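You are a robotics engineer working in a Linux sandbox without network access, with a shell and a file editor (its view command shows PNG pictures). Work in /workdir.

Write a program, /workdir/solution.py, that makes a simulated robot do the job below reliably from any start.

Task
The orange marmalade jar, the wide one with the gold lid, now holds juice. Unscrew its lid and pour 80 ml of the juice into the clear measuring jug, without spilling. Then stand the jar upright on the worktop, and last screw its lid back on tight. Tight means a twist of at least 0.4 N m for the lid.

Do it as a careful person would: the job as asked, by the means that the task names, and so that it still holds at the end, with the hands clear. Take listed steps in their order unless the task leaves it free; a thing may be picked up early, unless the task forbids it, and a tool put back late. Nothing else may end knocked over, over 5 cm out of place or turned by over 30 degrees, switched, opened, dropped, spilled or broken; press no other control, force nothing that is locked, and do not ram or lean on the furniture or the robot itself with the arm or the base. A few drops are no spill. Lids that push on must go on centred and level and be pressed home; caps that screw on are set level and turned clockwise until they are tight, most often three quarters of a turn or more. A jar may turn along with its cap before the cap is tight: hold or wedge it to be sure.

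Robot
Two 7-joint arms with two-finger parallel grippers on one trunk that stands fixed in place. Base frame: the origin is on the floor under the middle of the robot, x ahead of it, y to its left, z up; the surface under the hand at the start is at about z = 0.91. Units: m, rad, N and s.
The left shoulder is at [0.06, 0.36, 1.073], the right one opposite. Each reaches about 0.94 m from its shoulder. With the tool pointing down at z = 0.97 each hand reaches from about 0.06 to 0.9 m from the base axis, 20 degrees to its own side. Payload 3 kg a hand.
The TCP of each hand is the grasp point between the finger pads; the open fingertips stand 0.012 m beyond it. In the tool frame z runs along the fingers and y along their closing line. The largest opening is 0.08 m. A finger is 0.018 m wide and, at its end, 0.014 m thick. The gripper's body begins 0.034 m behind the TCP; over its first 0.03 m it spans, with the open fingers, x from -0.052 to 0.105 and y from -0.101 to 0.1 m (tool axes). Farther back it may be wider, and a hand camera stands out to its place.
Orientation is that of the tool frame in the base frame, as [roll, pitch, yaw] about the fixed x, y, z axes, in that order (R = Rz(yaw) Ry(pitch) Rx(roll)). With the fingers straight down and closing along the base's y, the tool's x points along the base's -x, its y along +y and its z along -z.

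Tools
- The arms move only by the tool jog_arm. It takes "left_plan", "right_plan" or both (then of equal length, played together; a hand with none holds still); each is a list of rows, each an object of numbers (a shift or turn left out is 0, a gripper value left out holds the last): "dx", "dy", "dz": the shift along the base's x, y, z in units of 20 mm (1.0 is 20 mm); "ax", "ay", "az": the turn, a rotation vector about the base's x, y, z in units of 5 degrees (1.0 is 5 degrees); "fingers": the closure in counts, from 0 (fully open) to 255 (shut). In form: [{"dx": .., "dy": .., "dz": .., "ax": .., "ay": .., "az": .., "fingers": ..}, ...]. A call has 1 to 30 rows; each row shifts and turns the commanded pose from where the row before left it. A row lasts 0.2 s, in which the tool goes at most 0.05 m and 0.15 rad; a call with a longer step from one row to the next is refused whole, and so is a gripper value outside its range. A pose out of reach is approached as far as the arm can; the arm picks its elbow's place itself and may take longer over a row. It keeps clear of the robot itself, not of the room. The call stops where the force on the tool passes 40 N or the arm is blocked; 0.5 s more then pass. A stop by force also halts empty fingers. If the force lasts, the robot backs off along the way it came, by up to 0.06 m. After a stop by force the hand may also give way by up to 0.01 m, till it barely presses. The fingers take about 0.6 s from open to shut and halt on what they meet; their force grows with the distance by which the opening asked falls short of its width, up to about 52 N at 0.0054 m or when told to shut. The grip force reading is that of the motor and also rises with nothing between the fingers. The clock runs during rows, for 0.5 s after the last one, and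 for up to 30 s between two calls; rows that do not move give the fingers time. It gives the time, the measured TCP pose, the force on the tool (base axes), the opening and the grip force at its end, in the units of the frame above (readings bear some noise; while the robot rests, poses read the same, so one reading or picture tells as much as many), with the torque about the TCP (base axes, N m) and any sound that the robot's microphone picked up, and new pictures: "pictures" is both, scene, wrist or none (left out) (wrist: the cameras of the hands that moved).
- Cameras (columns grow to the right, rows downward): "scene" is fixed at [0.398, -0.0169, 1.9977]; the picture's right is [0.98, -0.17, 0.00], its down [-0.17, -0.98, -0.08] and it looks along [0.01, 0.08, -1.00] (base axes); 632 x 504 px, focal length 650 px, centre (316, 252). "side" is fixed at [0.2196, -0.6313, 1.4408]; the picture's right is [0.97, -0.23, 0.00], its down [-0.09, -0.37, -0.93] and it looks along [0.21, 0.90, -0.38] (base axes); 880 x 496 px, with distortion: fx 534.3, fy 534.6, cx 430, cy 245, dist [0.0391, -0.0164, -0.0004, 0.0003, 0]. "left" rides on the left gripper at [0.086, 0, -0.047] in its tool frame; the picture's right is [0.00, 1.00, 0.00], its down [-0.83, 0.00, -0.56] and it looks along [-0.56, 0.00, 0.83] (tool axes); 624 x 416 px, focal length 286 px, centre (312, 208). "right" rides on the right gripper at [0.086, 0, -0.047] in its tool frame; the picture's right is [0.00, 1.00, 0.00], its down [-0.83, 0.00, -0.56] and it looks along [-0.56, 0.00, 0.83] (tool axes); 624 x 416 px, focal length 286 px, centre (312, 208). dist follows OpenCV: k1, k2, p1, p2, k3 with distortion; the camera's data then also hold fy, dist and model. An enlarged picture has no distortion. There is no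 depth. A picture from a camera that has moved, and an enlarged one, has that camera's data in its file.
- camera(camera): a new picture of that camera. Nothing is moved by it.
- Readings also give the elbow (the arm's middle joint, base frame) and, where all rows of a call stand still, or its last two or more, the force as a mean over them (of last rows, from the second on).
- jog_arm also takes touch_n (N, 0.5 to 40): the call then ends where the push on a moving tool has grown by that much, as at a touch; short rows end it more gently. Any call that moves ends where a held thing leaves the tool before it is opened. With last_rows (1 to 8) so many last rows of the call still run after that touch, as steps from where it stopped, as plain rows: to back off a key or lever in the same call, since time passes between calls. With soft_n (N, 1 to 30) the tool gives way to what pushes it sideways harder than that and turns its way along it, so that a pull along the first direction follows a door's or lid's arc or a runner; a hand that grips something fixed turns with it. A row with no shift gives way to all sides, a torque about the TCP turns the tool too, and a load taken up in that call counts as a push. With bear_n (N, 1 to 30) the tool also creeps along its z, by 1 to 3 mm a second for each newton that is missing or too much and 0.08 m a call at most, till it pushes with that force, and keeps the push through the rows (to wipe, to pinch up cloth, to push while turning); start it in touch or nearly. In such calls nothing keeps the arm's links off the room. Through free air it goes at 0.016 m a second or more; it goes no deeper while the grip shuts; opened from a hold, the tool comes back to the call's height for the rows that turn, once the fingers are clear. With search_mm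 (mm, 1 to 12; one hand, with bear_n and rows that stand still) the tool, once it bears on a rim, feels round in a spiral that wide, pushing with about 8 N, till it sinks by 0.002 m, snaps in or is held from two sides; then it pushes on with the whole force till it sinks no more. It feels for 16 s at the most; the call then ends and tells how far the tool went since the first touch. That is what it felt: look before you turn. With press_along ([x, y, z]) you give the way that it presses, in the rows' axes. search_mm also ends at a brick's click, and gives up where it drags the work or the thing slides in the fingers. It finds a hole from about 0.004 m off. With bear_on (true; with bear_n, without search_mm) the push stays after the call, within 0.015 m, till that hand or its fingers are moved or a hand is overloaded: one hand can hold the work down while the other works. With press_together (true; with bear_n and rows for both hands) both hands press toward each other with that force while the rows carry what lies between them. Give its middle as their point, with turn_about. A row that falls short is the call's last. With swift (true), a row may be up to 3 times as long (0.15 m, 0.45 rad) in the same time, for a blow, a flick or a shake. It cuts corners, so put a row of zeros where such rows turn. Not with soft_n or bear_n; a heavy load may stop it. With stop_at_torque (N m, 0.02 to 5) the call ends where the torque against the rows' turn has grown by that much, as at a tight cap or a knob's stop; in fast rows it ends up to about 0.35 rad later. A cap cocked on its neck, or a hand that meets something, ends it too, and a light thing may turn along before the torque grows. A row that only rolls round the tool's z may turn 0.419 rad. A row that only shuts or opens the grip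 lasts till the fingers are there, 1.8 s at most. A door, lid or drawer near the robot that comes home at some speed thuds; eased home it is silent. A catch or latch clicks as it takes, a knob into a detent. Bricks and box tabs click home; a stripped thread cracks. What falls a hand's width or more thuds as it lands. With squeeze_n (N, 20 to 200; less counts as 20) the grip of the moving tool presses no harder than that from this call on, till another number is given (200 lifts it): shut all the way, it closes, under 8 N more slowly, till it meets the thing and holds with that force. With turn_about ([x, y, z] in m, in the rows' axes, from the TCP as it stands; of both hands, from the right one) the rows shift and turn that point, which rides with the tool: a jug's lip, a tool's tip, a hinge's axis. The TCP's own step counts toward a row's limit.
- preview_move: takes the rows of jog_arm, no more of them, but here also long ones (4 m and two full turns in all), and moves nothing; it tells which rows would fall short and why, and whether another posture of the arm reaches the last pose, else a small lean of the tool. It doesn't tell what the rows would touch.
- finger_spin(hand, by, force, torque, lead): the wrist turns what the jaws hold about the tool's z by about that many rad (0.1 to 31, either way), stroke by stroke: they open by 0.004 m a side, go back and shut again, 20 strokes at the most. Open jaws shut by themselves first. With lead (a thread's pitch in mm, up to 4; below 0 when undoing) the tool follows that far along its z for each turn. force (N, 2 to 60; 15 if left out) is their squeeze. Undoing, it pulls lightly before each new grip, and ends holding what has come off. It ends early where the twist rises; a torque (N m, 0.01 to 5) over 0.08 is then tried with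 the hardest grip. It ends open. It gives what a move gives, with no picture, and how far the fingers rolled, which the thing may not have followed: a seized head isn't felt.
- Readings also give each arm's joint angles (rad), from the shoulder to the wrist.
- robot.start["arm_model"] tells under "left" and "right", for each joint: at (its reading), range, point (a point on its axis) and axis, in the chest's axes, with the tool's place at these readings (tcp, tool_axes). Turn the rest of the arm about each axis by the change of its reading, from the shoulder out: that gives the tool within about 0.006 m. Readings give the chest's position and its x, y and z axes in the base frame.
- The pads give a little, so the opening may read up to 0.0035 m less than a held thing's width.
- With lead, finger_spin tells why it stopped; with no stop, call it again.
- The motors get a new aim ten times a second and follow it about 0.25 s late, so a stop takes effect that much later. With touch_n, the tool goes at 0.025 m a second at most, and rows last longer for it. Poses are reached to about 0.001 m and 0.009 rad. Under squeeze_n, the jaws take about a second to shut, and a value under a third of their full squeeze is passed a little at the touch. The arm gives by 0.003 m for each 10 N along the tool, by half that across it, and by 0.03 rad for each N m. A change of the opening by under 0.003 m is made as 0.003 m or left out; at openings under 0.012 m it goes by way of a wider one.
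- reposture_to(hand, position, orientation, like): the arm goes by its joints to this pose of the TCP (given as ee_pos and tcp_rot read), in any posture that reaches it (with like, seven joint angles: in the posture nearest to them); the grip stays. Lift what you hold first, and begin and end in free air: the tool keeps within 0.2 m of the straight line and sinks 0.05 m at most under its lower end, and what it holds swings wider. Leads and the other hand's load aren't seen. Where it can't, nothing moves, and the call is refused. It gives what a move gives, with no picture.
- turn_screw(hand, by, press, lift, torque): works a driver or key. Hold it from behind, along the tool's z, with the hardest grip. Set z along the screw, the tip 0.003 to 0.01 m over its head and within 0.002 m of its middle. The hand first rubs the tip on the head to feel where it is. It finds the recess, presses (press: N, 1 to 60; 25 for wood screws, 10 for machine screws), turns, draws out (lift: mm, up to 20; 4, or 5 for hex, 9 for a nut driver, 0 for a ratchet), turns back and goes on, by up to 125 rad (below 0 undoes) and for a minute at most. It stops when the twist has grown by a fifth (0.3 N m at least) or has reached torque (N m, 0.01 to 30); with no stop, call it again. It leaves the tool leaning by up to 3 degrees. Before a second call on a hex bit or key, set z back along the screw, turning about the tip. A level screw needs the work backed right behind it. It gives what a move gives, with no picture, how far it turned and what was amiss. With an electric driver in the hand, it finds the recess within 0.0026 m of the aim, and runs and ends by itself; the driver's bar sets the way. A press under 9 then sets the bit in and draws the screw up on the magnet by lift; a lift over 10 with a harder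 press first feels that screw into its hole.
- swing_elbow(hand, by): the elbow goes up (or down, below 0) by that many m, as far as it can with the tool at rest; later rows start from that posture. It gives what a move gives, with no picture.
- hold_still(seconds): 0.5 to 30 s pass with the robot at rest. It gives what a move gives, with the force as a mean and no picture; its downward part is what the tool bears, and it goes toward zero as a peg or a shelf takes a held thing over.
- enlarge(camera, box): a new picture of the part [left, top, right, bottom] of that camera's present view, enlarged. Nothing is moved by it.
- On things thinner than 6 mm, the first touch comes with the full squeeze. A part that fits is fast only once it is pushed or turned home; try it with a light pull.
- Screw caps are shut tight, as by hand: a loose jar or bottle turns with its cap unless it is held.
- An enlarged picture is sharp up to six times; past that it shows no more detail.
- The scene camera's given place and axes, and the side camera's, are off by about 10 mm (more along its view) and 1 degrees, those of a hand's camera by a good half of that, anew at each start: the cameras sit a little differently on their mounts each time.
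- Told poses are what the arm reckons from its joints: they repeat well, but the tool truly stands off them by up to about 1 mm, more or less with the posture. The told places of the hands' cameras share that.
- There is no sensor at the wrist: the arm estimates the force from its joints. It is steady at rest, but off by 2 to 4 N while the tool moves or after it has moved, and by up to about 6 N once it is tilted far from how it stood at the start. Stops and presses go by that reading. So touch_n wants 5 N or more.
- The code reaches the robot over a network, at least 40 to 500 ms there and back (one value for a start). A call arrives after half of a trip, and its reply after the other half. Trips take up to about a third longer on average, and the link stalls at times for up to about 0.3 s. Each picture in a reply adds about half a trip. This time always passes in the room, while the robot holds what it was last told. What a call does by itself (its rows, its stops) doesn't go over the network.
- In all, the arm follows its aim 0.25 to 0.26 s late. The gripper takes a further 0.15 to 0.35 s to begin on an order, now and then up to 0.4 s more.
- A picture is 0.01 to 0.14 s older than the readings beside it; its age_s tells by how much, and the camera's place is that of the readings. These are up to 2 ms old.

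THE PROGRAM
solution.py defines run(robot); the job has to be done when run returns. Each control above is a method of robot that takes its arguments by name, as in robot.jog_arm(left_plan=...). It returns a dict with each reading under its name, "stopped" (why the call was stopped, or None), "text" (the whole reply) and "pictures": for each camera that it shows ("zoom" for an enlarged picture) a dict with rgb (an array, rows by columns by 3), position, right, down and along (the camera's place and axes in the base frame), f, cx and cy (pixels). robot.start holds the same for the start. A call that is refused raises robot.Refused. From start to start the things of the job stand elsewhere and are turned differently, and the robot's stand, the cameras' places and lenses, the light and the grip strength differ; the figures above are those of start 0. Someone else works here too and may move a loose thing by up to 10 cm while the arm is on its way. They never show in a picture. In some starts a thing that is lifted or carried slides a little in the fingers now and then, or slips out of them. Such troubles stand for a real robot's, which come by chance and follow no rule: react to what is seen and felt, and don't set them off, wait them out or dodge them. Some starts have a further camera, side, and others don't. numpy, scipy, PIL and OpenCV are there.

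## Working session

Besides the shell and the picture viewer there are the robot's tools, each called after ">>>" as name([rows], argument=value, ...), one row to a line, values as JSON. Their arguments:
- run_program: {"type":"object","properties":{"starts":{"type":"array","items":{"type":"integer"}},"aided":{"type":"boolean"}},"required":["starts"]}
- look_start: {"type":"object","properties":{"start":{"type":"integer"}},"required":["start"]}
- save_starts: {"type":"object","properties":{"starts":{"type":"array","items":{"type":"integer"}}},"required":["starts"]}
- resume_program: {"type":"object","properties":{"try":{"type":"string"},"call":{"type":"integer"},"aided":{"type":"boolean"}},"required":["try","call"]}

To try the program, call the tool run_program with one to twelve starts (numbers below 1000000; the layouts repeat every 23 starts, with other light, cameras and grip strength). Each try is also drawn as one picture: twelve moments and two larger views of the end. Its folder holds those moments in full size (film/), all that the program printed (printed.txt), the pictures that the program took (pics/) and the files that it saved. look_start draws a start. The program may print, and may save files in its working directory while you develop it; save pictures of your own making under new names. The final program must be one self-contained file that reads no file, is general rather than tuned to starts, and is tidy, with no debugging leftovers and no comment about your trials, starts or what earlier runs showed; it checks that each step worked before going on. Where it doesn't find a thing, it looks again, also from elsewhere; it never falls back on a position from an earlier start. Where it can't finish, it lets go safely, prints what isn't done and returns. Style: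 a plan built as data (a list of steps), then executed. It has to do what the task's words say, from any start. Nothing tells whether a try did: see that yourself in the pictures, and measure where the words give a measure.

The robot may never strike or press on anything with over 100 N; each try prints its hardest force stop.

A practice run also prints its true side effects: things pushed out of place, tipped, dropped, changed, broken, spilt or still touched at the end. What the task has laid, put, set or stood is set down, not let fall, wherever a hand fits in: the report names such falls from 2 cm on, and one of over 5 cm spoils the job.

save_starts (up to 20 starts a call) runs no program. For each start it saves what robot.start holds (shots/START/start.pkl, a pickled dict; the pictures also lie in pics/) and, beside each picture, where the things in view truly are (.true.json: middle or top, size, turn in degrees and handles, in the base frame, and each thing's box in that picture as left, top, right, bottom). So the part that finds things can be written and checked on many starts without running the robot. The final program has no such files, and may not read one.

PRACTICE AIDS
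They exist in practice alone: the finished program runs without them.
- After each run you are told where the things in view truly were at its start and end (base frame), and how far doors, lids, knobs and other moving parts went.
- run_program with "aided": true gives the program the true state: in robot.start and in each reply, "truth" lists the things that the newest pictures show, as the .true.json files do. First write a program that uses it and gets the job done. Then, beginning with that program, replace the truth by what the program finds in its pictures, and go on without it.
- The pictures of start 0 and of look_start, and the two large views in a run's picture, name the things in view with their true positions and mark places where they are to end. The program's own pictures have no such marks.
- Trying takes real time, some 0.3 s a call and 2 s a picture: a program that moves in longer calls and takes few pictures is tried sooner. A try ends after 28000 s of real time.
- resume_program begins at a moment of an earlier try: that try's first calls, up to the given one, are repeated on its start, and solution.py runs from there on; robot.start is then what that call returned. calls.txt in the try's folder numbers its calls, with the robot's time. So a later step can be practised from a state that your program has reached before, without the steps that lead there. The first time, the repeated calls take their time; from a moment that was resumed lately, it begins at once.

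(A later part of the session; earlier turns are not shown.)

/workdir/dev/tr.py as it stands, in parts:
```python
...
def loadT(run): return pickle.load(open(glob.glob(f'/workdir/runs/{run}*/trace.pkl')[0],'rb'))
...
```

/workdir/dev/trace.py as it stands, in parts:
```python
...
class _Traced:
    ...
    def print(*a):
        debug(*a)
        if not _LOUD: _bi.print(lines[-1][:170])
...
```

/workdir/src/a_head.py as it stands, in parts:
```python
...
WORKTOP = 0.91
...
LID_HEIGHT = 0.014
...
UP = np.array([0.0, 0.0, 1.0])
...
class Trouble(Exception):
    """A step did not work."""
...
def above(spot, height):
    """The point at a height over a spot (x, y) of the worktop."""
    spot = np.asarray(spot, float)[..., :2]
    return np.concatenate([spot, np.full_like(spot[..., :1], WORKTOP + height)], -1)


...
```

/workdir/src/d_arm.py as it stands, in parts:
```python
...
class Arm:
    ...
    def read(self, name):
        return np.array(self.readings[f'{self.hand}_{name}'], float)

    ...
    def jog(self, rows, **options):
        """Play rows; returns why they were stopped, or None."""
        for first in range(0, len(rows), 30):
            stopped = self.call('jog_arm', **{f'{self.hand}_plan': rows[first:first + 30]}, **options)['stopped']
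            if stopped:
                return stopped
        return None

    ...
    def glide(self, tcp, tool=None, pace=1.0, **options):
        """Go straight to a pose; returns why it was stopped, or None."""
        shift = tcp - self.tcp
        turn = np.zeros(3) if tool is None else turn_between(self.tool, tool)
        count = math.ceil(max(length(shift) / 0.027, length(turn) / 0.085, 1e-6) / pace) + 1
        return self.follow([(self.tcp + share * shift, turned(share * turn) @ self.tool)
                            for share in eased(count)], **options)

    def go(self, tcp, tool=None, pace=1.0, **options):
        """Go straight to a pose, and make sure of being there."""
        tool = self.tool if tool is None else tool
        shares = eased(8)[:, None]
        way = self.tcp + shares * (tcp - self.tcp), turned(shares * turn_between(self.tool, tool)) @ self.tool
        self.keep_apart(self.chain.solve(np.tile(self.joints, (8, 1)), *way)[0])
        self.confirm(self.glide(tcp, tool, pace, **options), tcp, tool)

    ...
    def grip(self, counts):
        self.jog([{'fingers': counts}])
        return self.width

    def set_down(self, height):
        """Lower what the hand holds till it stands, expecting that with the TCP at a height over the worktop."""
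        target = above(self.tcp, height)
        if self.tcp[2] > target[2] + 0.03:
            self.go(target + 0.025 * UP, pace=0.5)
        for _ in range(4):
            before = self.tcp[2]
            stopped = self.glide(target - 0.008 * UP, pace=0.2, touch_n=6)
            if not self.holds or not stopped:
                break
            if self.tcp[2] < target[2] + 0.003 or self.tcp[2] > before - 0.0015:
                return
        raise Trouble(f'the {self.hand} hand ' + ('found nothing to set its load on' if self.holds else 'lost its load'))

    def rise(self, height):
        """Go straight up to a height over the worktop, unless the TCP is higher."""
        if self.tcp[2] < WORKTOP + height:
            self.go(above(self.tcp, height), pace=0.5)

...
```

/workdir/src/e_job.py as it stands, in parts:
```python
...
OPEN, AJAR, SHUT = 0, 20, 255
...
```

```bash
cd /workdir; cat src/e_job.py src/f_run.py; cat dev/trace.py dev/build.sh dev/tr.py
```

```text
# ---------------------------------------------------------------- the job

OPEN, AJAR, SHUT = 0, 20, 255
SURVEYS = [([0.29, 0.27], [0.29, -0.09]), ([0.37, 0.37], [0.37, 0.0]),   # places of the left and right camera
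           ([0.42, 0.12], [0.40, -0.26]), ([0.25, 0.33], [0.48, -0.08])]
SURVEY_HEIGHT, SURVEY_LEAN = 0.51, math.radians(14)
LID_CARRY = 0.16
RISE_PER_STROKE, LOOSE_RISE = 0.0011, 0.004
GAUGE_TILT, TILT_EXTRA = math.radians(20), math.radians(0.5)
TIGHTEN_NM = 1.6 * TIGHT_NM


def seen(thing, name):
    if thing is None:
        raise Trouble(f'{name} is not to be seen where it was')
    return thing


class Job:
    """The steps, and what is known so far."""

    def __init__(self, robot):
        readings = dict(robot.start)
        self.holder, self.opener = Arm(robot, readings, 'left'), Arm(robot, readings, 'right')
        self.holder.other, self.opener.other = self.opener, self.holder
        self.room = self.jar = self.lid = None   # spots on the worktop
        self.yaw = self.posture = self.top_posture = None
        self.seat = self.aim = self.shut_lid = None
        self.full_ml, self.poured_ml = None, 0.0

    # ------------------------------------------------------------ finding and holding the jar

    def calibrate(self):
        self.holder.calibrate()
        self.opener.calibrate()

    def survey(self):
        """Find the jar, the jug and the free worktop, looking from more places till they are clear."""
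        tool = down_tool(0.0, SURVEY_LEAN)
        bare, lids, rings = False, [], []
        for places in SURVEYS:
            moves = list(zip((self.holder, self.opener), above(places, SURVEY_HEIGHT) - tool @ CAMERA_AT))
            for arm, tcp in sorted(moves, key=lambda move: -abs(move[1][1] - move[0].other.tcp[1])):
                arm.go(tcp, tool)
            for view in (self.holder.look(), self.opener.look()):
                bare |= bare_cells(view)
                lids.append(find_lid(view, SHUT_HEIGHT))
                rings.append(jug_scores(view))
            if len(lids) < 4 or not any(lids):
                continue
            self.jar = max(filter(None, lids), key=lambda lid: lid[1])[0]
            scores = np.sort(rings, axis=0)[-2:].mean(axis=0) * (length(CELLS - self.jar) > JAR_RADIUS + JUG_FOOT)
            jug, score = best_cell(scores)
            rival = scores[length(CELLS - jug) > 0.04].max()
            debug('survey', self.jar, jug, score, rival)
            if score > 1.35 * rival:
                self.room = Room(bare, self.jar, jug)
                return
        raise Trouble('the jug was not found' if any(lids) else 'the jar was not found')

    def choose_station(self, carried_low):
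        """The spot, near the jar's, where both hands can best work on it; sets the holder's yaw for it."""
        spots = spots_round(np.array([0.42, -0.06]), 0.3, 0.03)
        spots = np.vstack([self.jar, spots[(self.room.footing(spots) > JAR_RADIUS + 0.02) & (spots[:, 0] < 0.56)]])
        way = length(spots - self.jar)
        cost = way + 0.2 * (way > 0) + 0.3 * carried_low * ~self.room.clear_way(self.jar, spots, JAR_RADIUS)
        station, self.yaw, self.posture, ease = plan_station(
            self.room, self.holder.chain, self.opener.chain, spots, cost)
        debug('station', station, np.degrees(self.yaw), ease)
        if ease < 0.2:
            raise Trouble('there is no room to work on the jar')
        return station

    def take_lid(self, spot, height, tool):
        """Home in on the lid from above and grip it. Returns its spot."""
        for lift in (0.14, 0.04):
            self.opener.go(above(spot, height + lift), tool)
            spot = seen(find_lid(self.opener.look(), height, spot, 0.03), 'the lid')[0]
        self.opener.go(above(spot, height + 0.025), tool)
        self.opener.go(above(spot, height + LID_GRIP), tool, touch_n=10)
        if not 0.056 < self.opener.grip(SHUT) < 0.063:
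            raise Trouble('the lid is not in the fingers')
        return spot

    def make_room(self):
        """Carry the shut jar by its lid to where both hands can work on it, if it does not stand there."""
        arm, station = self.opener, self.choose_station(True)
        if length(station - self.jar) < 1e-6:
            return
        lift = 0.02 if self.room.clear_way(self.jar, station[None], JAR_RADIUS)[0] else JUG_HEIGHT + 0.02
        stops = above(np.linspace(self.jar, station, 5), SHUT_HEIGHT + LID_GRIP)
        yaws = arm.chain.bearing(self.jar) + np.radians(np.arange(-80, 81, 10))
        poses = [(np.tile(stop, (len(yaws), 1)), down_tool(yaws)) for stop in stops]
        ease = self.room.ease(arm.chain, np.tile(arm.joints, (len(yaws), 1)), poses)[1]
        yaw = yaws[(ease.clip(None, 1.5) - 0.1 * abs(yaws - yaws.mean() + 0.4)).argmax()]
        self.holder.go(*HOLDER_REST)
        self.take_lid(self.jar, SHUT_HEIGHT, down_tool(yaw))
        arm.go(arm.tcp + lift * UP, pace=0.5)
        arm.go(stops[-1] + lift * UP, pace=0.6)
        arm.set_down(SHUT_HEIGHT + LID_GRIP)
        arm.grip(OPEN)
        arm.rise(SHUT_HEIGHT + 0.05)
        self.jar = seen(find_lid(arm.look(), SHUT_HEIGHT, station, 0.02), 'the jar')[0]
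        arm.rise(0.3)

    def hold_jar(self):
        """Take the jar from the side, looking at it all the way."""
        arm = self.holder
        self.opener.go(*OPENER_REST)
        self.top_posture = arm.joints
        arm.swing(self.posture)
        for up in (0.06, 0.0):
            self.jar = seen(find_lid(arm.look(), SHUT_HEIGHT, self.jar, 0.015), 'the jar')[0]
            arm.go(*holding(self.jar, self.yaw, ENTRY_BACK, up))
        self.jar = seen(locate_lid(arm.look(), above(self.jar, SHUT_HEIGHT)), 'the jar')[:2]
        debug('close', *DBG)
        arm.go(*holding(self.jar, self.yaw, 0.04))
        arm.go(*holding(self.jar, self.yaw), pace=0.4, touch_n=10)
        self.grip_jar()

    def grip_jar(self):
        if not 0.067 < self.holder.grip(SHUT) < 0.074:
            raise Trouble('the jar is not in the fingers')

    # ------------------------------------------------------------ opening

    def find_loose_lid(self):
        """Whether the lid is on the jar; if it lies on the worktop instead, its spot is noted."""
        arm = self.opener
        if self.lid is None:
            views = [(above(self.jar, 0.33), stroke_tool(self.yaw, 0))]
        else:
            views = [(above(self.lid, 0.33), down_tool(math.radians(120)))]
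        views += [(above(self.jar + shift, 0.42), down_tool(math.radians(yaw)))
                  for shift, yaw in (([0.05, -0.15], 110), ([0.15, -0.05], 170), ([0.05, 0.0], 60))]
        for pose in views:
            arm.go(*pose)
            view = arm.look()
            if self.holder.tcp[2] < WORKTOP + 0.07 and find_lid(view, SHUT_HEIGHT, self.jar, 0.012):
                self.lid = None
                return True
            found = find_lid(view, LID_HEIGHT)
            if found:
                self.lid = found[0]
                return False
        raise Trouble('the lid was not found')

    def unscrew(self):
        """Turn the lid, stroke by stroke, till it follows a light pull, and lift it."""
        arm = self.opener
        axis = self.take_lid(self.jar, SHUT_HEIGHT, stroke_tool(self.yaw, 0))
        if self.seat is None:
            self.shut_lid = seen(locate_lid(self.holder.look(), above(self.jar, SHUT_HEIGHT)), 'the lid')
            debug('shut lid', *DBG, arm.tcp, self.holder.tcp)
            self.shut_grip = above(axis, SHUT_HEIGHT + LID_GRIP)
        grip = above(axis, SHUT_HEIGHT + LID_GRIP)
        for stroke in range(9):
            arm.pass_through([(grip + share * RISE_PER_STROKE * UP, stroke_tool(self.yaw, share)) for share in eased(18)])
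            grip = grip + RISE_PER_STROKE * (stroke < 4) * UP
            debug('stroke', arm.tcp, arm.force, self.holder.twist)
            if stroke >= 2:
                height = arm.tcp[2]
                arm.jog([{'dz': 0.05}] * 3)
                debug('pull', arm.tcp[2] - height, arm.force)
                if arm.tcp[2] - height > 0.0017:
                    arm.go(grip + 0.02 * UP, touch_n=8)
                    arm.rise(LID_CARRY)
                    return
                arm.jog([{'dz': -0.15}])
            arm.grip(AJAR)
            arm.go(grip, stroke_tool(self.yaw, 0))
            arm.grip(SHUT)
        raise Trouble('the lid does not come off')

    def open_jar(self):
        """Unscrew the lid and lay it on the worktop."""
        arm = self.opener
        if self.find_loose_lid():
            self.unscrew()
            spots = spots_round(self.jar - [0, 0.2], 0.21, 0.03)
            spots = spots[(self.room.footing(spots) > 0.06) & (length(spots - self.jar) > 0.13)]
            spot, yaw, ease = plan_lid_place(self.room, arm.chain, arm.joints, spots, length(spots - self.jar),
                                             self.jar, self.holder.balls())
            debug('park', spot, np.degrees(yaw), ease)
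            arm.go(above(spot, LID_CARRY), down_tool(yaw), pace=0.7)
            self.lid = spot
            arm.set_down(LID_HEIGHT + LID_GRIP)
            arm.grip(OPEN)
        self.clear_opener()
        guess = np.array([WORK_DEPTH, 0, JAR_HEIGHT - HOLD_HEIGHT - RIM_BEAD, 0])
        self.seat = seen(find_seat(self.holder.look(), guess), 'the rim')
        self.pitch_bias, self.seat[3] = self.seat[3], 0.0
        rim = jar_pose(self.holder.tcp, self.holder.tool, self.seat)[0]
        self.shut_lid, self.shut_grip = self.shut_lid - rim, self.shut_grip - rim
        debug('seat', self.seat, self.pitch_bias, self.shut_lid, self.shut_grip)

    # ------------------------------------------------------------ pouring

    def check_seat(self):
        """See how the jar sits in the hand now. Returns the view, the middle of the rim and the jar's axes."""
        view = self.holder.look()
        seat = seen(find_seat(view, self.seat + [0, 0, 0, self.pitch_bias]), 'the rim')
        pitch = seat[3] - self.pitch_bias
        self.seat = np.r_[seat[:3], pitch * (abs(pitch) > 0.015)]
        debug('seat', 1000 * seat)
        return view, *jar_pose(view.tcp, view.tool, self.seat)

    def regrip(self, depth):
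        """Let the jar stand free, and take it again that far short of its axis."""
        arm = self.holder
        arm.grip(OPEN)
        self.jar = self.check_seat()[1][:2]
        arm.go(*holding(self.jar, self.yaw, depth - WORK_DEPTH), touch_n=10)
        self.grip_jar()
        self.seat = np.array([depth, 0, JAR_HEIGHT - HOLD_HEIGHT - RIM_BEAD, 0])
        return self.check_seat()[1]

    def tip(self, degrees_per_s, *aim):
        """Bring the jar smoothly to a tilt, with its lip so far back from the jug's axis and so much higher."""
        change = np.array(aim) - self.aim
        seconds = max(math.degrees(abs(change[0])) / degrees_per_s, length(change[1:]) / 0.05, 0.5)
        self.holder.pass_through([pouring(self.room.jug, self.pour_yaw, self.seat, *(self.aim + share * change))
                                  for share in eased(math.ceil(5 * seconds))])
        self.aim = np.array(aim)

    def tilt(self):
        return self.seat[3] - math.asin(self.holder.tool[2, 2])

    def gauge(self):
        """The ml in the jar."""
        for seconds in (1.5, 2, 3):
            self.holder.wait(seconds)
            ml = measure_juice(*self.check_seat())
            debug('gauge', ml, *DBG)
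            if ml is not None:
                return ml
        raise Trouble('the juice is not to be seen')

    def sight_jug(self):
        """Where the holder's camera sees the jug near its known spot, and how clearly."""
        view, top, axes = self.check_seat()
        fingers = view.tcp + np.array([(0, y, z) for y in (-0.07, 0.07) for z in (0.012, -0.03)]) @ view.tool.T
        scores = jug_scores(view, np.vstack([top + ring(RIM_RADIUS + 0.003) @ axes.T, fingers]))
        found = best_cell(scores * (length(CELLS - self.room.jug) < 0.13))
        debug('jug', *found)
        return found

    def come_to_jug(self):
        """Carry the jar to the jug's near side, following the jug if it stands elsewhere now."""
        arm = self.holder
        for _ in range(4):
            self.pour_yaw, ease = plan_pour(self.room, arm.chain, arm.joints, self.seat, self.opener.balls())
            debug('pour yaw', np.degrees(self.pour_yaw), ease)
            if ease < 0.1:
                raise Trouble('there is no room to pour')
            self.aim = np.array([GAUGE_TILT, SIGHT_BACK, 0.04])
            arm.go(*pouring(self.room.jug, self.pour_yaw, self.seat, *self.aim), pace=0.4)
            if self.full_ml is None:
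                self.full_ml = self.gauge()
            self.tip(15, min(self.dry_tilt() - math.radians(5), math.radians(50)), SIGHT_BACK, 0.04)
            jug, score = self.sight_jug()
            if score > 0.4 and length(jug - self.room.jug) < 0.012:
                self.room.jug = jug
                return
            self.tip(15, GAUGE_TILT, SIGHT_BACK, 0.04)
            self.room.jug = jug
        raise Trouble('the jug is not to be seen')

    def dry_tilt(self):
        """A tilt at which the juice is still well short of the lip."""
        return tilt_that_keeps(self.full_ml - self.poured_ml) - math.radians(8)

    def pour_to(self, tilt):
        """Tip the jar slowly to a tilt, let it run till it stops, and come back. Returns the tilt reached."""
        self.tip(15, self.dry_tilt(), 0.0, 0.0)
        jug, score = self.sight_jug()
        if score < 0.25 or length(jug - self.room.jug) > 0.012:
            raise Trouble('the jug is not under the jar')
        self.tip(4, tilt - math.radians(1), 0.0, 0.0)
        self.tip(1, self.aim[0] + tilt - self.tilt(), 0.0, 0.0)
        self.holder.wait(4)
        reached = self.tilt()
        self.holder.look()
        self.tip(15, math.radians(45), 0.0, 0.0)
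        self.tip(15, GAUGE_TILT, -GAUGE_AHEAD, 0.04)
        return reached

    def pour(self):
        """Pour most of the juice, measure, and pour what is missing."""
        if self.poured_ml > WANTED_ML - 3:
            return
        if self.full_ml is None or self.holder.tcp[2] < WORKTOP + 0.07:
            self.regrip(POUR_DEPTH)
        self.holder.rise(HOLD_HEIGHT + CARRY_UP)
        self.come_to_jug()
        if self.full_ml < WANTED_ML + 5:
            raise Trouble('there is too little juice in the jar')
        extra = TILT_EXTRA
        for share in (0.75, 1, 1, 1, 1):
            reached = self.pour_to(tilt_that_keeps(self.full_ml - share * WANTED_ML) + extra)
            left = self.gauge()
            self.poured_ml = self.full_ml - left
            debug('POURED', self.poured_ml, 'full', self.full_ml, 'tilt', np.degrees(reached), 'extra', np.degrees(reached - tilt_that_keeps(left)))
            if self.poured_ml > WANTED_ML - 3:
                return
            extra += (0.5 if share < 1 else 1) * (reached - tilt_that_keeps(left) - extra)
        raise Trouble('the juice does not run')

    def stand_jar(self):
        """Stand the jar on the worktop again and hold it for the lid."""
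        arm = self.holder
        if arm.tcp[2] > WORKTOP + 0.07:
            arm.go(*holding(self.jar, self.yaw, POUR_DEPTH - WORK_DEPTH, CARRY_UP + 0.03), pace=0.4)
            self.check_seat()
            arm.go(arm.tcp, level_tool(self.yaw, -self.seat[3]))
            arm.set_down(JAR_HEIGHT - RIM_BEAD - self.seat[2])
            debug('stood', arm.tcp, arm.force)
        self.regrip(WORK_DEPTH)

    # ------------------------------------------------------------ shutting

    def shut_jar(self):
        """Set the lid on the jar and screw it tight."""
        arm = self.opener
        rim = self.check_seat()[1]
        if self.find_loose_lid():
            self.unscrew()
        else:
            _, yaw, ease = plan_lid_place(self.room, arm.chain, arm.joints, self.lid[None], [0], self.jar,
                                          self.holder.balls())
            debug('fetch', self.lid, np.degrees(yaw), ease)
            if ease < 0.1:
                raise Trouble('the lid is out of reach')
            self.lid = self.take_lid(self.lid, LID_HEIGHT, down_tool(yaw))
            arm.rise(LID_CARRY)
        top, grip, hover = rim + self.shut_lid, rim + self.shut_grip, 0.019 * UP
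        arm.go(above(grip, LID_CARRY), stroke_tool(self.yaw, 1), pace=0.7)
        self.lid = None
        arm.go(grip + hover, pace=0.5, touch_n=8)
        off = seen(locate_lid(self.holder.look(), top + hover), 'the lid') - top - (arm.tcp - grip)
        debug('lid off by', 1000 * off, DBG[1])
        arm.go(grip + hover - off)
        arm.set_down(grip[2] - WORKTOP + LOOSE_RISE - off[2])
        debug('on neck', 1000 * (arm.tcp - grip))
        self.tighten(grip + (arm.tcp[2] + off[2] - grip[2]) * UP)
        off = seen(locate_lid(self.holder.look(), top), 'the lid') - top
        debug('shut off by', 1000 * off, DBG[1])
        if off[2] > 0.0018:
            raise Trouble('the lid is not screwed home')

    def tighten(self, grip):
        """Turn the lid clockwise, bearing lightly on it, till the holder feels the twist."""
        arm = self.opener
        for _ in range(10):
            arm.grip(AJAR)
            slack = self.holder.twist
            arm.go(grip, stroke_tool(self.yaw, 1))
            if not 0.056 < arm.grip(SHUT) < 0.063:
                raise Trouble('the lid is not in the fingers')
            stopped = arm.follow([(arm.tcp, stroke_tool(self.yaw, 1 - share)) for share in eased(24)],
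                                 bear_n=5, stop_at_torque=TIGHTEN_NM - 0.1)
            grip = above(grip, arm.tcp[2] - WORKTOP)
            debug('turned', arm.tcp, np.degrees(turn_between(arm.tool, stroke_tool(self.yaw, 1))[2]), slack - self.holder.twist, arm.twist, (stopped or '')[:80])
            while stopped and slack - self.holder.twist < TIGHTEN_NM:
                if turn_between(stroke_tool(self.yaw, 0), arm.tool)[2] < 0:
                    break
                stopped = not arm.jog([{'az': -0.2}] * 3)
                debug('nudged', slack - self.holder.twist, arm.twist)
            if slack - self.holder.twist >= TIGHTEN_NM:
                return
        raise Trouble('the lid does not get tight')

    # ------------------------------------------------------------ letting go

    def clear_opener(self):
        arm = self.opener
        if arm.holds:
            arm.glide(above(arm.tcp, 0.01), pace=0.3, touch_n=6)
        arm.grip(OPEN)
        arm.rise(0.25)
        arm.go(*OPENER_REST)

    def clear_hands(self):
        """Let go of everything, setting it down first, and take both hands away."""
        arm = self.holder
        self.clear_opener()
        if self.top_posture is None:
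            return
        if arm.holds and arm.tcp[2] > WORKTOP + 0.07:
            self.stand_jar()
        arm.grip(OPEN)
        if arm.tcp[2] < WORKTOP + HOLD_HEIGHT + 0.07:
            arm.go(*holding(self.jar, self.yaw, ENTRY_BACK, arm.tcp[2] - WORKTOP - HOLD_HEIGHT), pace=0.5)
        arm.rise(HOLD_HEIGHT + CARRY_UP)

    def start_over(self):
        self.clear_hands()
        if self.top_posture is not None:
            self.holder.swing(self.top_posture)
            self.top_posture = None

    def level_jar(self):
        if not self.holder.holds:
            raise Trouble('the open jar has left the hand')
        if self.aim is not None and self.tilt() > GAUGE_TILT + 0.05:
            self.tip(15, GAUGE_TILT, 0.0, 0.04)


# What is to be done, how, what to do when that fails, and how many steps to go back then.
PLAN = [
    ("measure the cameras' mounts", Job.calibrate, Job.start_over, 0),
    ('find the jar and the jug', Job.survey, Job.start_over, 0),
    ('make room round the jar', Job.make_room, Job.start_over, 1),
    ('hold the jar', Job.hold_jar, Job.start_over, 2),
    ('unscrew the lid', Job.open_jar, Job.clear_opener, 0),
    ('pour 80 ml into the jug', Job.pour, Job.level_jar, 0),
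    ('stand the jar upright', Job.stand_jar, Job.level_jar, 0),
    ('screw the lid on tight', Job.shut_jar, Job.clear_opener, 0),
    ('take the hands away', Job.clear_hands, Job.clear_opener, 0),
]
TRIES = 6


def run(robot):
    job, index, failures = Job(robot), 0, [0] * len(PLAN)
    try:
        while index < len(PLAN):
            aim, act, undo, back = PLAN[index]
            debug('==', aim, job.holder.readings['t'])
            try:
                act(job)
                index += 1
            except (Trouble, robot.Refused) as trouble:
                print(f'Could not {aim}: {trouble}.')
                failures[index] += 1
                if failures[index] == TRIES:
                    raise
                undo(job)
                index -= back
    except (Trouble, robot.Refused) as trouble:
        print(f'Giving up: {trouble}. Not done:', '; '.join(step[0] for step in PLAN[index:]))
        try:
            job.clear_hands()
        except (Trouble, robot.Refused) as trouble:
            print(f'The hands stay where they are: {trouble}.')
    else:
        print(f'Done: {job.poured_ml:.0f} ml poured, and the jar is shut.')

import pickle as _pk, traceback as _tb, builtins as _bi
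np.set_printoptions(precision=4, suppress=True, linewidth=170)
class _Traced:
    def __init__(s, r): s._r=r; s.start=r.start; s.Refused=r.Refused; s.log=[('start',{},r.start)]; s.seen={}
    def __getattr__(s, n):
        def f(**k):
            o=getattr(s._r,n)(**k); s.log.append((n,k,o))
            return o
        return f
_run=run
def run(robot):
    global print, debug
    t=_Traced(robot); lines=[]
    def debug(*a):
        lines.append('[%d] '%(len(t.log)-1)+' '.join(('%.4g'%x if isinstance(x,(float,np.floating)) else str(x)) for x in a))
        if _LOUD: _bi.print(lines[-1])
    def print(*a):
        debug(*a)
        if not _LOUD: _bi.print(lines[-1][:170])
    try: _run(t)
    except Exception: lines.append(_tb.format_exc()); _bi.print(lines[-1].strip().split("\n")[-1][:200])
    open('log.txt','w').write('\n'.join(lines)+'\n')
    _pk.dump(t.log,open('trace.pkl','wb'))
#!/bin/bash
# usage: build.sh LOUD extra.py...
cd /workdir; L=$1; shift
cat src/[a-e]_*.py "$@" src/f_run.py dev/trace.py > solution.py; echo "_LOUD=$L" >> solution.py; python3 -m py_compile solution.py
import pickle,sys,glob
import numpy as np
np.set_printoptions(precision=4,suppress=True,linewidth=200)
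def loadT(run): return pickle.load(open(glob.glob(f'/workdir/runs/{run}*/trace.pkl')[0],'rb'))
def things(o):
    out=[]
    for t in o.get('truth') or []:
        n='jar' if t['name']=='orange marmalade jar' else 'jug' if 'jug' in t['name'] else 'lid' if t['name']=='lid' and t['size'][0]>0.05 else None
        if n: out.append('%s %s y%d t%d'%(n,t['centre'],t['yaw'],t['tilt']))
    return '; '.join(out)
if __name__=='__main__':
    T=loadT(sys.argv[1]); a,b=int(sys.argv[2]),int(sys.argv[3])
    for i,(n,k,o) in list(enumerate(T))[a:b+1]:
        if n in('camera','enlarge'): print(i,n,k['camera'],things(o)); continue
        h='left' if 'left_plan' in k or k.get('hand')=='left' or n=='hold_still' else 'right'
        print(i,n[:4],h[0],len(k.get(h+'_plan',[])),o['t'],o[h+'_ee_pos'],'F',o[h+'_ft_force'],'Tz',o[h+'_ft_torque'][2],'w',o[h+'_grip_width'],o[h+'_grasp_force'],(o['stopped'] or '')[:70],[l for l in o['text'].split('\n') if 'sound' in l or 'heard' in l] or '')
```

```bash
cd /workdir; python3 - <<'E'
import sys; sys.path.insert(0,'dev')
from tr import *
T=loadT('026')
for i,(n,k,o) in enumerate(T):
    if o.get('stopped'): print(i,n,o['stopped'][:260])
E
python3 dev/tr.py 026 127 153; ls runs/026_start11
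```

```text
19 jog_arm stopped in row 6 (right hand): the force on the tool changed by as much as was asked; the commanded pose now lies on the row's line, as far along as the tool got
59 jog_arm stopped in row 7 (right hand): the force on the tool passed its limit at 40 N (the readings are from after the stop); the commanded pose is now the measured one
110 jog_arm stopped in row 7 (left hand): the force on the tool changed by as much as was asked; the commanded pose now lies on the row's line, as far along as the tool got
131 jog_arm stopped in row 6 (right hand): the force on the tool changed by as much as was asked; the commanded pose now lies on the row's line, as far along as the tool got
143 jog_arm stopped in row 23 (right hand): the torque grew by the amount asked; the commanded pose is now the measured one
147 jog_arm stopped in row 3 (right hand): the force on the tool changed by as much as was asked; the commanded pose now lies on the row's line, as far along as the tool got
127 jog_ r 26 256.2 [0.3014, -0.1186, 1.0698] F [-0.3, -0.2, -0.7] Tz 0.0 w 0.0598 53.1  
128 jog_ r 4 258.2 [0.3012, -0.1179, 1.0374] F [-0.7, -0.2, 0.6] Tz -0.05 w 0.0598 52.9  
129 camera left jar [0.302, -0.118, 0.961] y-106 t0; jug [0.323, 0.103, 0.982] y-21 t0; lid [0.301, -0.118, 1.028] y159 t0
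130 jog_ r 2 259.7 [0.302, -0.1185, 1.0387] F [-1.8, 0.4, 0.9] Tz 0.05 w 0.0598 52.8  
131 jog_ r 6 261.6 [0.3017, -0.1183, 1.0217] F [-0.5, 0.4, 1.6] Tz -0.02 w 0.0598 52.6 stopped in row 6 (right hand): the force on the tool changed by as muc 
132 jog_ r 1 262.7 [0.3016, -0.1182, 1.0216] F [-0.7, 0.4, 0.6] Tz -0.01 w 0.0736 0.0  
133 jog_ r 2 263.8 [0.3021, -0.1183, 1.0208] F [-0.7, 0.1, 0.4] Tz -0.1 w 0.0736 0.0  
134 jog_ r 1 265.6 [0.302, -0.1182, 1.0208] F [-0.9, 0.0, 0.6] Tz -0.11 w 0.06 53.1  
135 jog_ r 24 271.1 [0.3019, -0.1187, 1.0198] F [-1.7, 0.4, 3.6] Tz 0.02 w 0.06 52.1  
136 jog_ r 1 272.2 [0.3021, -0.1189, 1.0186] F [-0.2, 0.0, 1.4] Tz 0.07 w 0.0741 0.0  
137 jog_ r 20 276.9 [0.3015, -0.1183, 1.0197] F [-1.7, -0.5, 1.1] Tz -0.05 w 0.0741 0.0  
138 jog_ r 1 278.7 [0.3015, -0.1182, 1.0197] F [-1.2, 0.3, 1.8] Tz -0.07 w 0.0596 52.8  
139 jog_ r 24 287.0 [0.3013, -0.1185, 1.0189] F [-1.4, -0.4, 6.5] Tz -0.05 w 0.0596 52.2  
140 jog_ r 1 288.1 [0.3009, -0.1186, 1.0176] F [-1.8, 1.2, 1.5] Tz -0.06 w 0.0736 0.1  
141 jog_ r 20 292.8 [0.3014, -0.1179, 1.0189] F [-0.5, 0.0, 0.4] Tz -0.06 w 0.0736 0.0  
142 jog_ r 1 294.6 [0.3014, -0.1181, 1.0188] F [-0.8, -0.7, 0.6] Tz -0.03 w 0.06 53.2  
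143 jog_ r 24 300.7 [0.3018, -0.1191, 1.0182] F [-0.9, 1.0, 2.0] Tz -0.1 w 0.06 53.3 stopped in row 23 (right hand): the torque grew by the amount asked; t 
144 jog_ r 3 302.0 [0.3014, -0.1194, 1.0182] F [-1.3, -0.9, 1.7] Tz 0.61 w 0.06 53.3  
145 jog_ r 3 303.2 [0.3013, -0.1195, 1.0181] F [-1.0, 0.2, 1.6] Tz 0.68 w 0.06 52.8  
146 camera left jar [0.301, -0.119, 0.961] y-111 t0; jug [0.323, 0.103, 0.982] y-21 t0; lid [0.301, -0.119, 1.01] y-113 t0
147 jog_ r 14 304.8 [0.3014, -0.1193, 1.0181] F [-1.4, 0.4, 1.6] Tz 0.29 w 0.06 53.2 stopped in row 3 (right hand): the force on the tool changed by as muc 
148 jog_ r 1 306.3 [0.3014, -0.1193, 1.0181] F [-1.9, 0.2, 0.7] Tz 0.0 w 0.08 0.1  
149 jog_ r 12 309.4 [0.3018, -0.1192, 1.1596] F [-1.5, -1.4, -0.6] Tz -0.12 w 0.08 0.0  
150 jog_ r 16 313.4 [0.3802, -0.4797, 1.3001] F [-2.2, 0.6, 0.3] Tz -0.04 w 0.08 0.0  
151 jog_ l 1 314.7 [0.2927, -0.1176, 0.9663] F [0.6, 1.3, -1.9] Tz -0.16 w 0.08 0.0  
152 jog_ l 5 316.4 [0.2391, -0.1114, 0.9664] F [-0.5, -0.4, -1.4] Tz -0.01 w 0.08 0.0  
153 jog_ l 14 319.9 [0.2394, -0.1113, 1.1364] F [-0.4, 0.2, -1.5] Tz -0.01 w 0.08 0.1  
calls.txt
film
film.png
log.txt
pics
printed.txt
solution.py
trace.pkl
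```

```bash
cd /workdir; python3 dev/tr.py 026 53 64; python3 - <<'E'
import sys; sys.path.insert(0,'dev')
from tr import *
T=loadT('026')
for i in (19,58,59,60,110,131,147):
    n,k,o=T[i]
    print(i,{a:(b if 'plan' not in a else [round(r.get('dz',0)*20,1) for r in b]) for a,b in k.items()}, T[i-1][2].get('t'),o['t'])
print(T[59][2]['text'][:1500])
E
cat runs/026_start11/printed.txt | tail -5
```

```text
53 jog_ r 18 102.1 [0.3017, -0.1193, 1.0218] F [-4.3, 1.5, 1.1] Tz -0.1 w 0.0593 52.1  
54 jog_ r 3 103.4 [0.3016, -0.1191, 1.0255] F [-1.9, 1.2, 1.5] Tz -0.05 w 0.0593 52.0  
55 jog_ r 2 104.7 [0.3014, -0.1193, 1.0415] F [-0.5, -0.2, 1.0] Tz -0.08 w 0.0593 52.2  
56 jog_ r 4 106.2 [0.3018, -0.1197, 1.07] F [-2.4, 1.0, 1.3] Tz -0.18 w 0.0593 52.3  
57 jog_ r 26 112.9 [0.4236, -0.199, 1.0697] F [-2.7, 1.2, 1.6] Tz -0.01 w 0.0593 52.1  
58 jog_ r 10 115.6 [0.4235, -0.199, 0.9518] F [-0.8, -0.1, 0.3] Tz -0.04 w 0.0596 52.0  
59 jog_ r 8 117.8 [0.424, -0.1991, 0.9267] F [-2.5, -0.6, 1.9] Tz 0.09 w 0.0593 52.4 stopped in row 7 (right hand): the force on the tool passed its limit  
60 jog_ r 1 118.9 [0.4239, -0.1991, 0.9267] F [-2.3, 0.3, 1.3] Tz 0.08 w 0.08 0.0  
61 jog_ r 1 119.8 [0.4239, -0.1991, 0.9267] F [-2.3, 0.4, 1.3] Tz 0.08 w 0.08 0.1  
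62 jog_ r 19 124.3 [0.4239, -0.1989, 1.1595] F [-1.4, 1.2, 0.6] Tz -0.05 w 0.08 0.0  
63 jog_ r 13 127.6 [0.38, -0.4803, 1.2998] F [-2.2, -0.2, 1.6] Tz -0.15 w 0.08 0.0  
64 camera left jar [0.302, -0.119, 0.961] y-106 t0; jug [0.323, 0.103, 0.982] y-21 t0; lid [0.425, -0.196, 0.917] y76 t0
19 {'right_plan': [-1.4, -3.9, -5.7, -6.3, -5.7, -3.9, -1.4], 'touch_n': 6} 28.2 30.3
58 {'right_plan': [-2.9, -8.4, -13.1, -16.5, -18.3, -18.3, -16.5, -13.1, -8.4, -2.9]} 112.9 115.6
59 {'right_plan': [-1.3, -3.6, -5.4, -6.4, -6.4, -5.4, -3.6, -1.3], 'touch_n': 6} 115.6 117.8
60 {'right_plan': [0]} 117.8 118.9
110 {'left_plan': [-1.6, -4.5, -6.4, -7.2, -6.4, -4.5, -1.6], 'touch_n': 6} 226.7 228.9
131 {'right_plan': [-1.5, -4.2, -5.8, -5.8, -4.2, -1.5], 'touch_n': 6} 259.7 261.6
147 {'right_plan': [-1.2, -3.6, -5.8, -7.8, -9.3, -10.4, -10.9, -10.9, -10.4, -9.3, -7.8, -5.8, -3.6, -1.2], 'touch_n': 6} None 304.8
t: 117.8
left_ee_pos: [0.2943, -0.118, 0.9662]
left_tcp_rot: [-1.305, -1.571, -1.948]
left_ft_force: [-0.6, 0.0, -2.8]
left_ft_torque: [0.05, -0.49, -0.19]
left_grip_width: 0.0697
left_grasp_force: 52.4
left_joint angles: [0.742, 0.403, 0.77, 2.391, -1.887, 1.719, -0.508]
left_elbow: [0.1531, 0.1971, 1.34]
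right_ee_pos: [0.424, -0.1991, 0.9267]
right_tcp_rot: [3.138, 0.0, -0.787]
right_ft_force: [-2.5, -0.6, 1.9]
right_ft_torque: [0.11, -0.32, 0.09]
right_grip_width: 0.0593
right_grasp_force: 52.4
right_joint angles: [0.735, -0.202, -0.333, 2.714, -0.115, 0.625, -1.854]
right_elbow: [0.088, -0.371, 1.3979]
right joints allow a turn about the tool's z of: [4.014, -2.443]
chest position: [-0.0, 0.0, 1.073]
chest axes: [[1.0, 0.0, 0.0], [0.0, 1.0, 0.0], [0.0, 0.0, 1.0]]
stops so far: 1, the hardest at 40 N
stopped in row 7 (right hand): the force on the tool passed its limit at 40 N (the readings are from after the stop); the commanded pose is now the measured one
[153] Done: 78 ml poured, and the jar is shut.
```

```bash
cd /workdir; python3 - <<'E'
import re
p='src/d_arm.py'; s=open(p).read()
old=s[s.index("    def set_down(self, height):"):s.index("    def rise(self, height):")]
new='''    def sink(self, height):
        """Creep down till the hand touches, which is expected with the TCP at a height. Returns whether it did."""
        z, steps = self.tcp[2] - WORKTOP, []
        while z > height - 0.008:
            steps.append(0.003 if z > height + 0.007 else 0.001)
            z -= steps[-1]
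        return bool(self.jog([{'dz': -step / 0.02} for step in steps], touch_n=6))

    def set_down(self, height):
        """Lower what the hand holds till it stands, expecting that with the TCP at a height over the worktop."""
        target = above(self.tcp, height)
        if self.tcp[2] > target[2] + 0.03:
            self.go(target + 0.025 * UP, pace=0.5)
        for _ in range(4):
            before = self.tcp[2]
            if not self.sink(height) or not self.holds:
                break
            if self.tcp[2] < target[2] + 0.003 or self.tcp[2] > before - 0.0015:
                return
        raise Trouble(f'the {self.hand} hand ' + ('found nothing to set its load on' if self.holds else 'lost its load'))

'''
s=s.replace(old,new); open(p,'w').write(s)
p='src/e_job.py'; s=open(p).read()
s=s.replace('''        if arm.holds:
            arm.glide(above(arm.tcp, 0.01), pace=0.3, touch_n=6)
        arm.grip(OPEN)''','''        if arm.holds:
            arm.sink(LID_HEIGHT)
        arm.grip(OPEN)''')
s=s.replace('''            raise Trouble('the lid is not screwed home')
''','''            raise Trouble('the lid is not screwed home')
        arm.grip(OPEN)
''')
open(p,'w').write(s)
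E
dev/build.sh False
```

```text
(no output)
```

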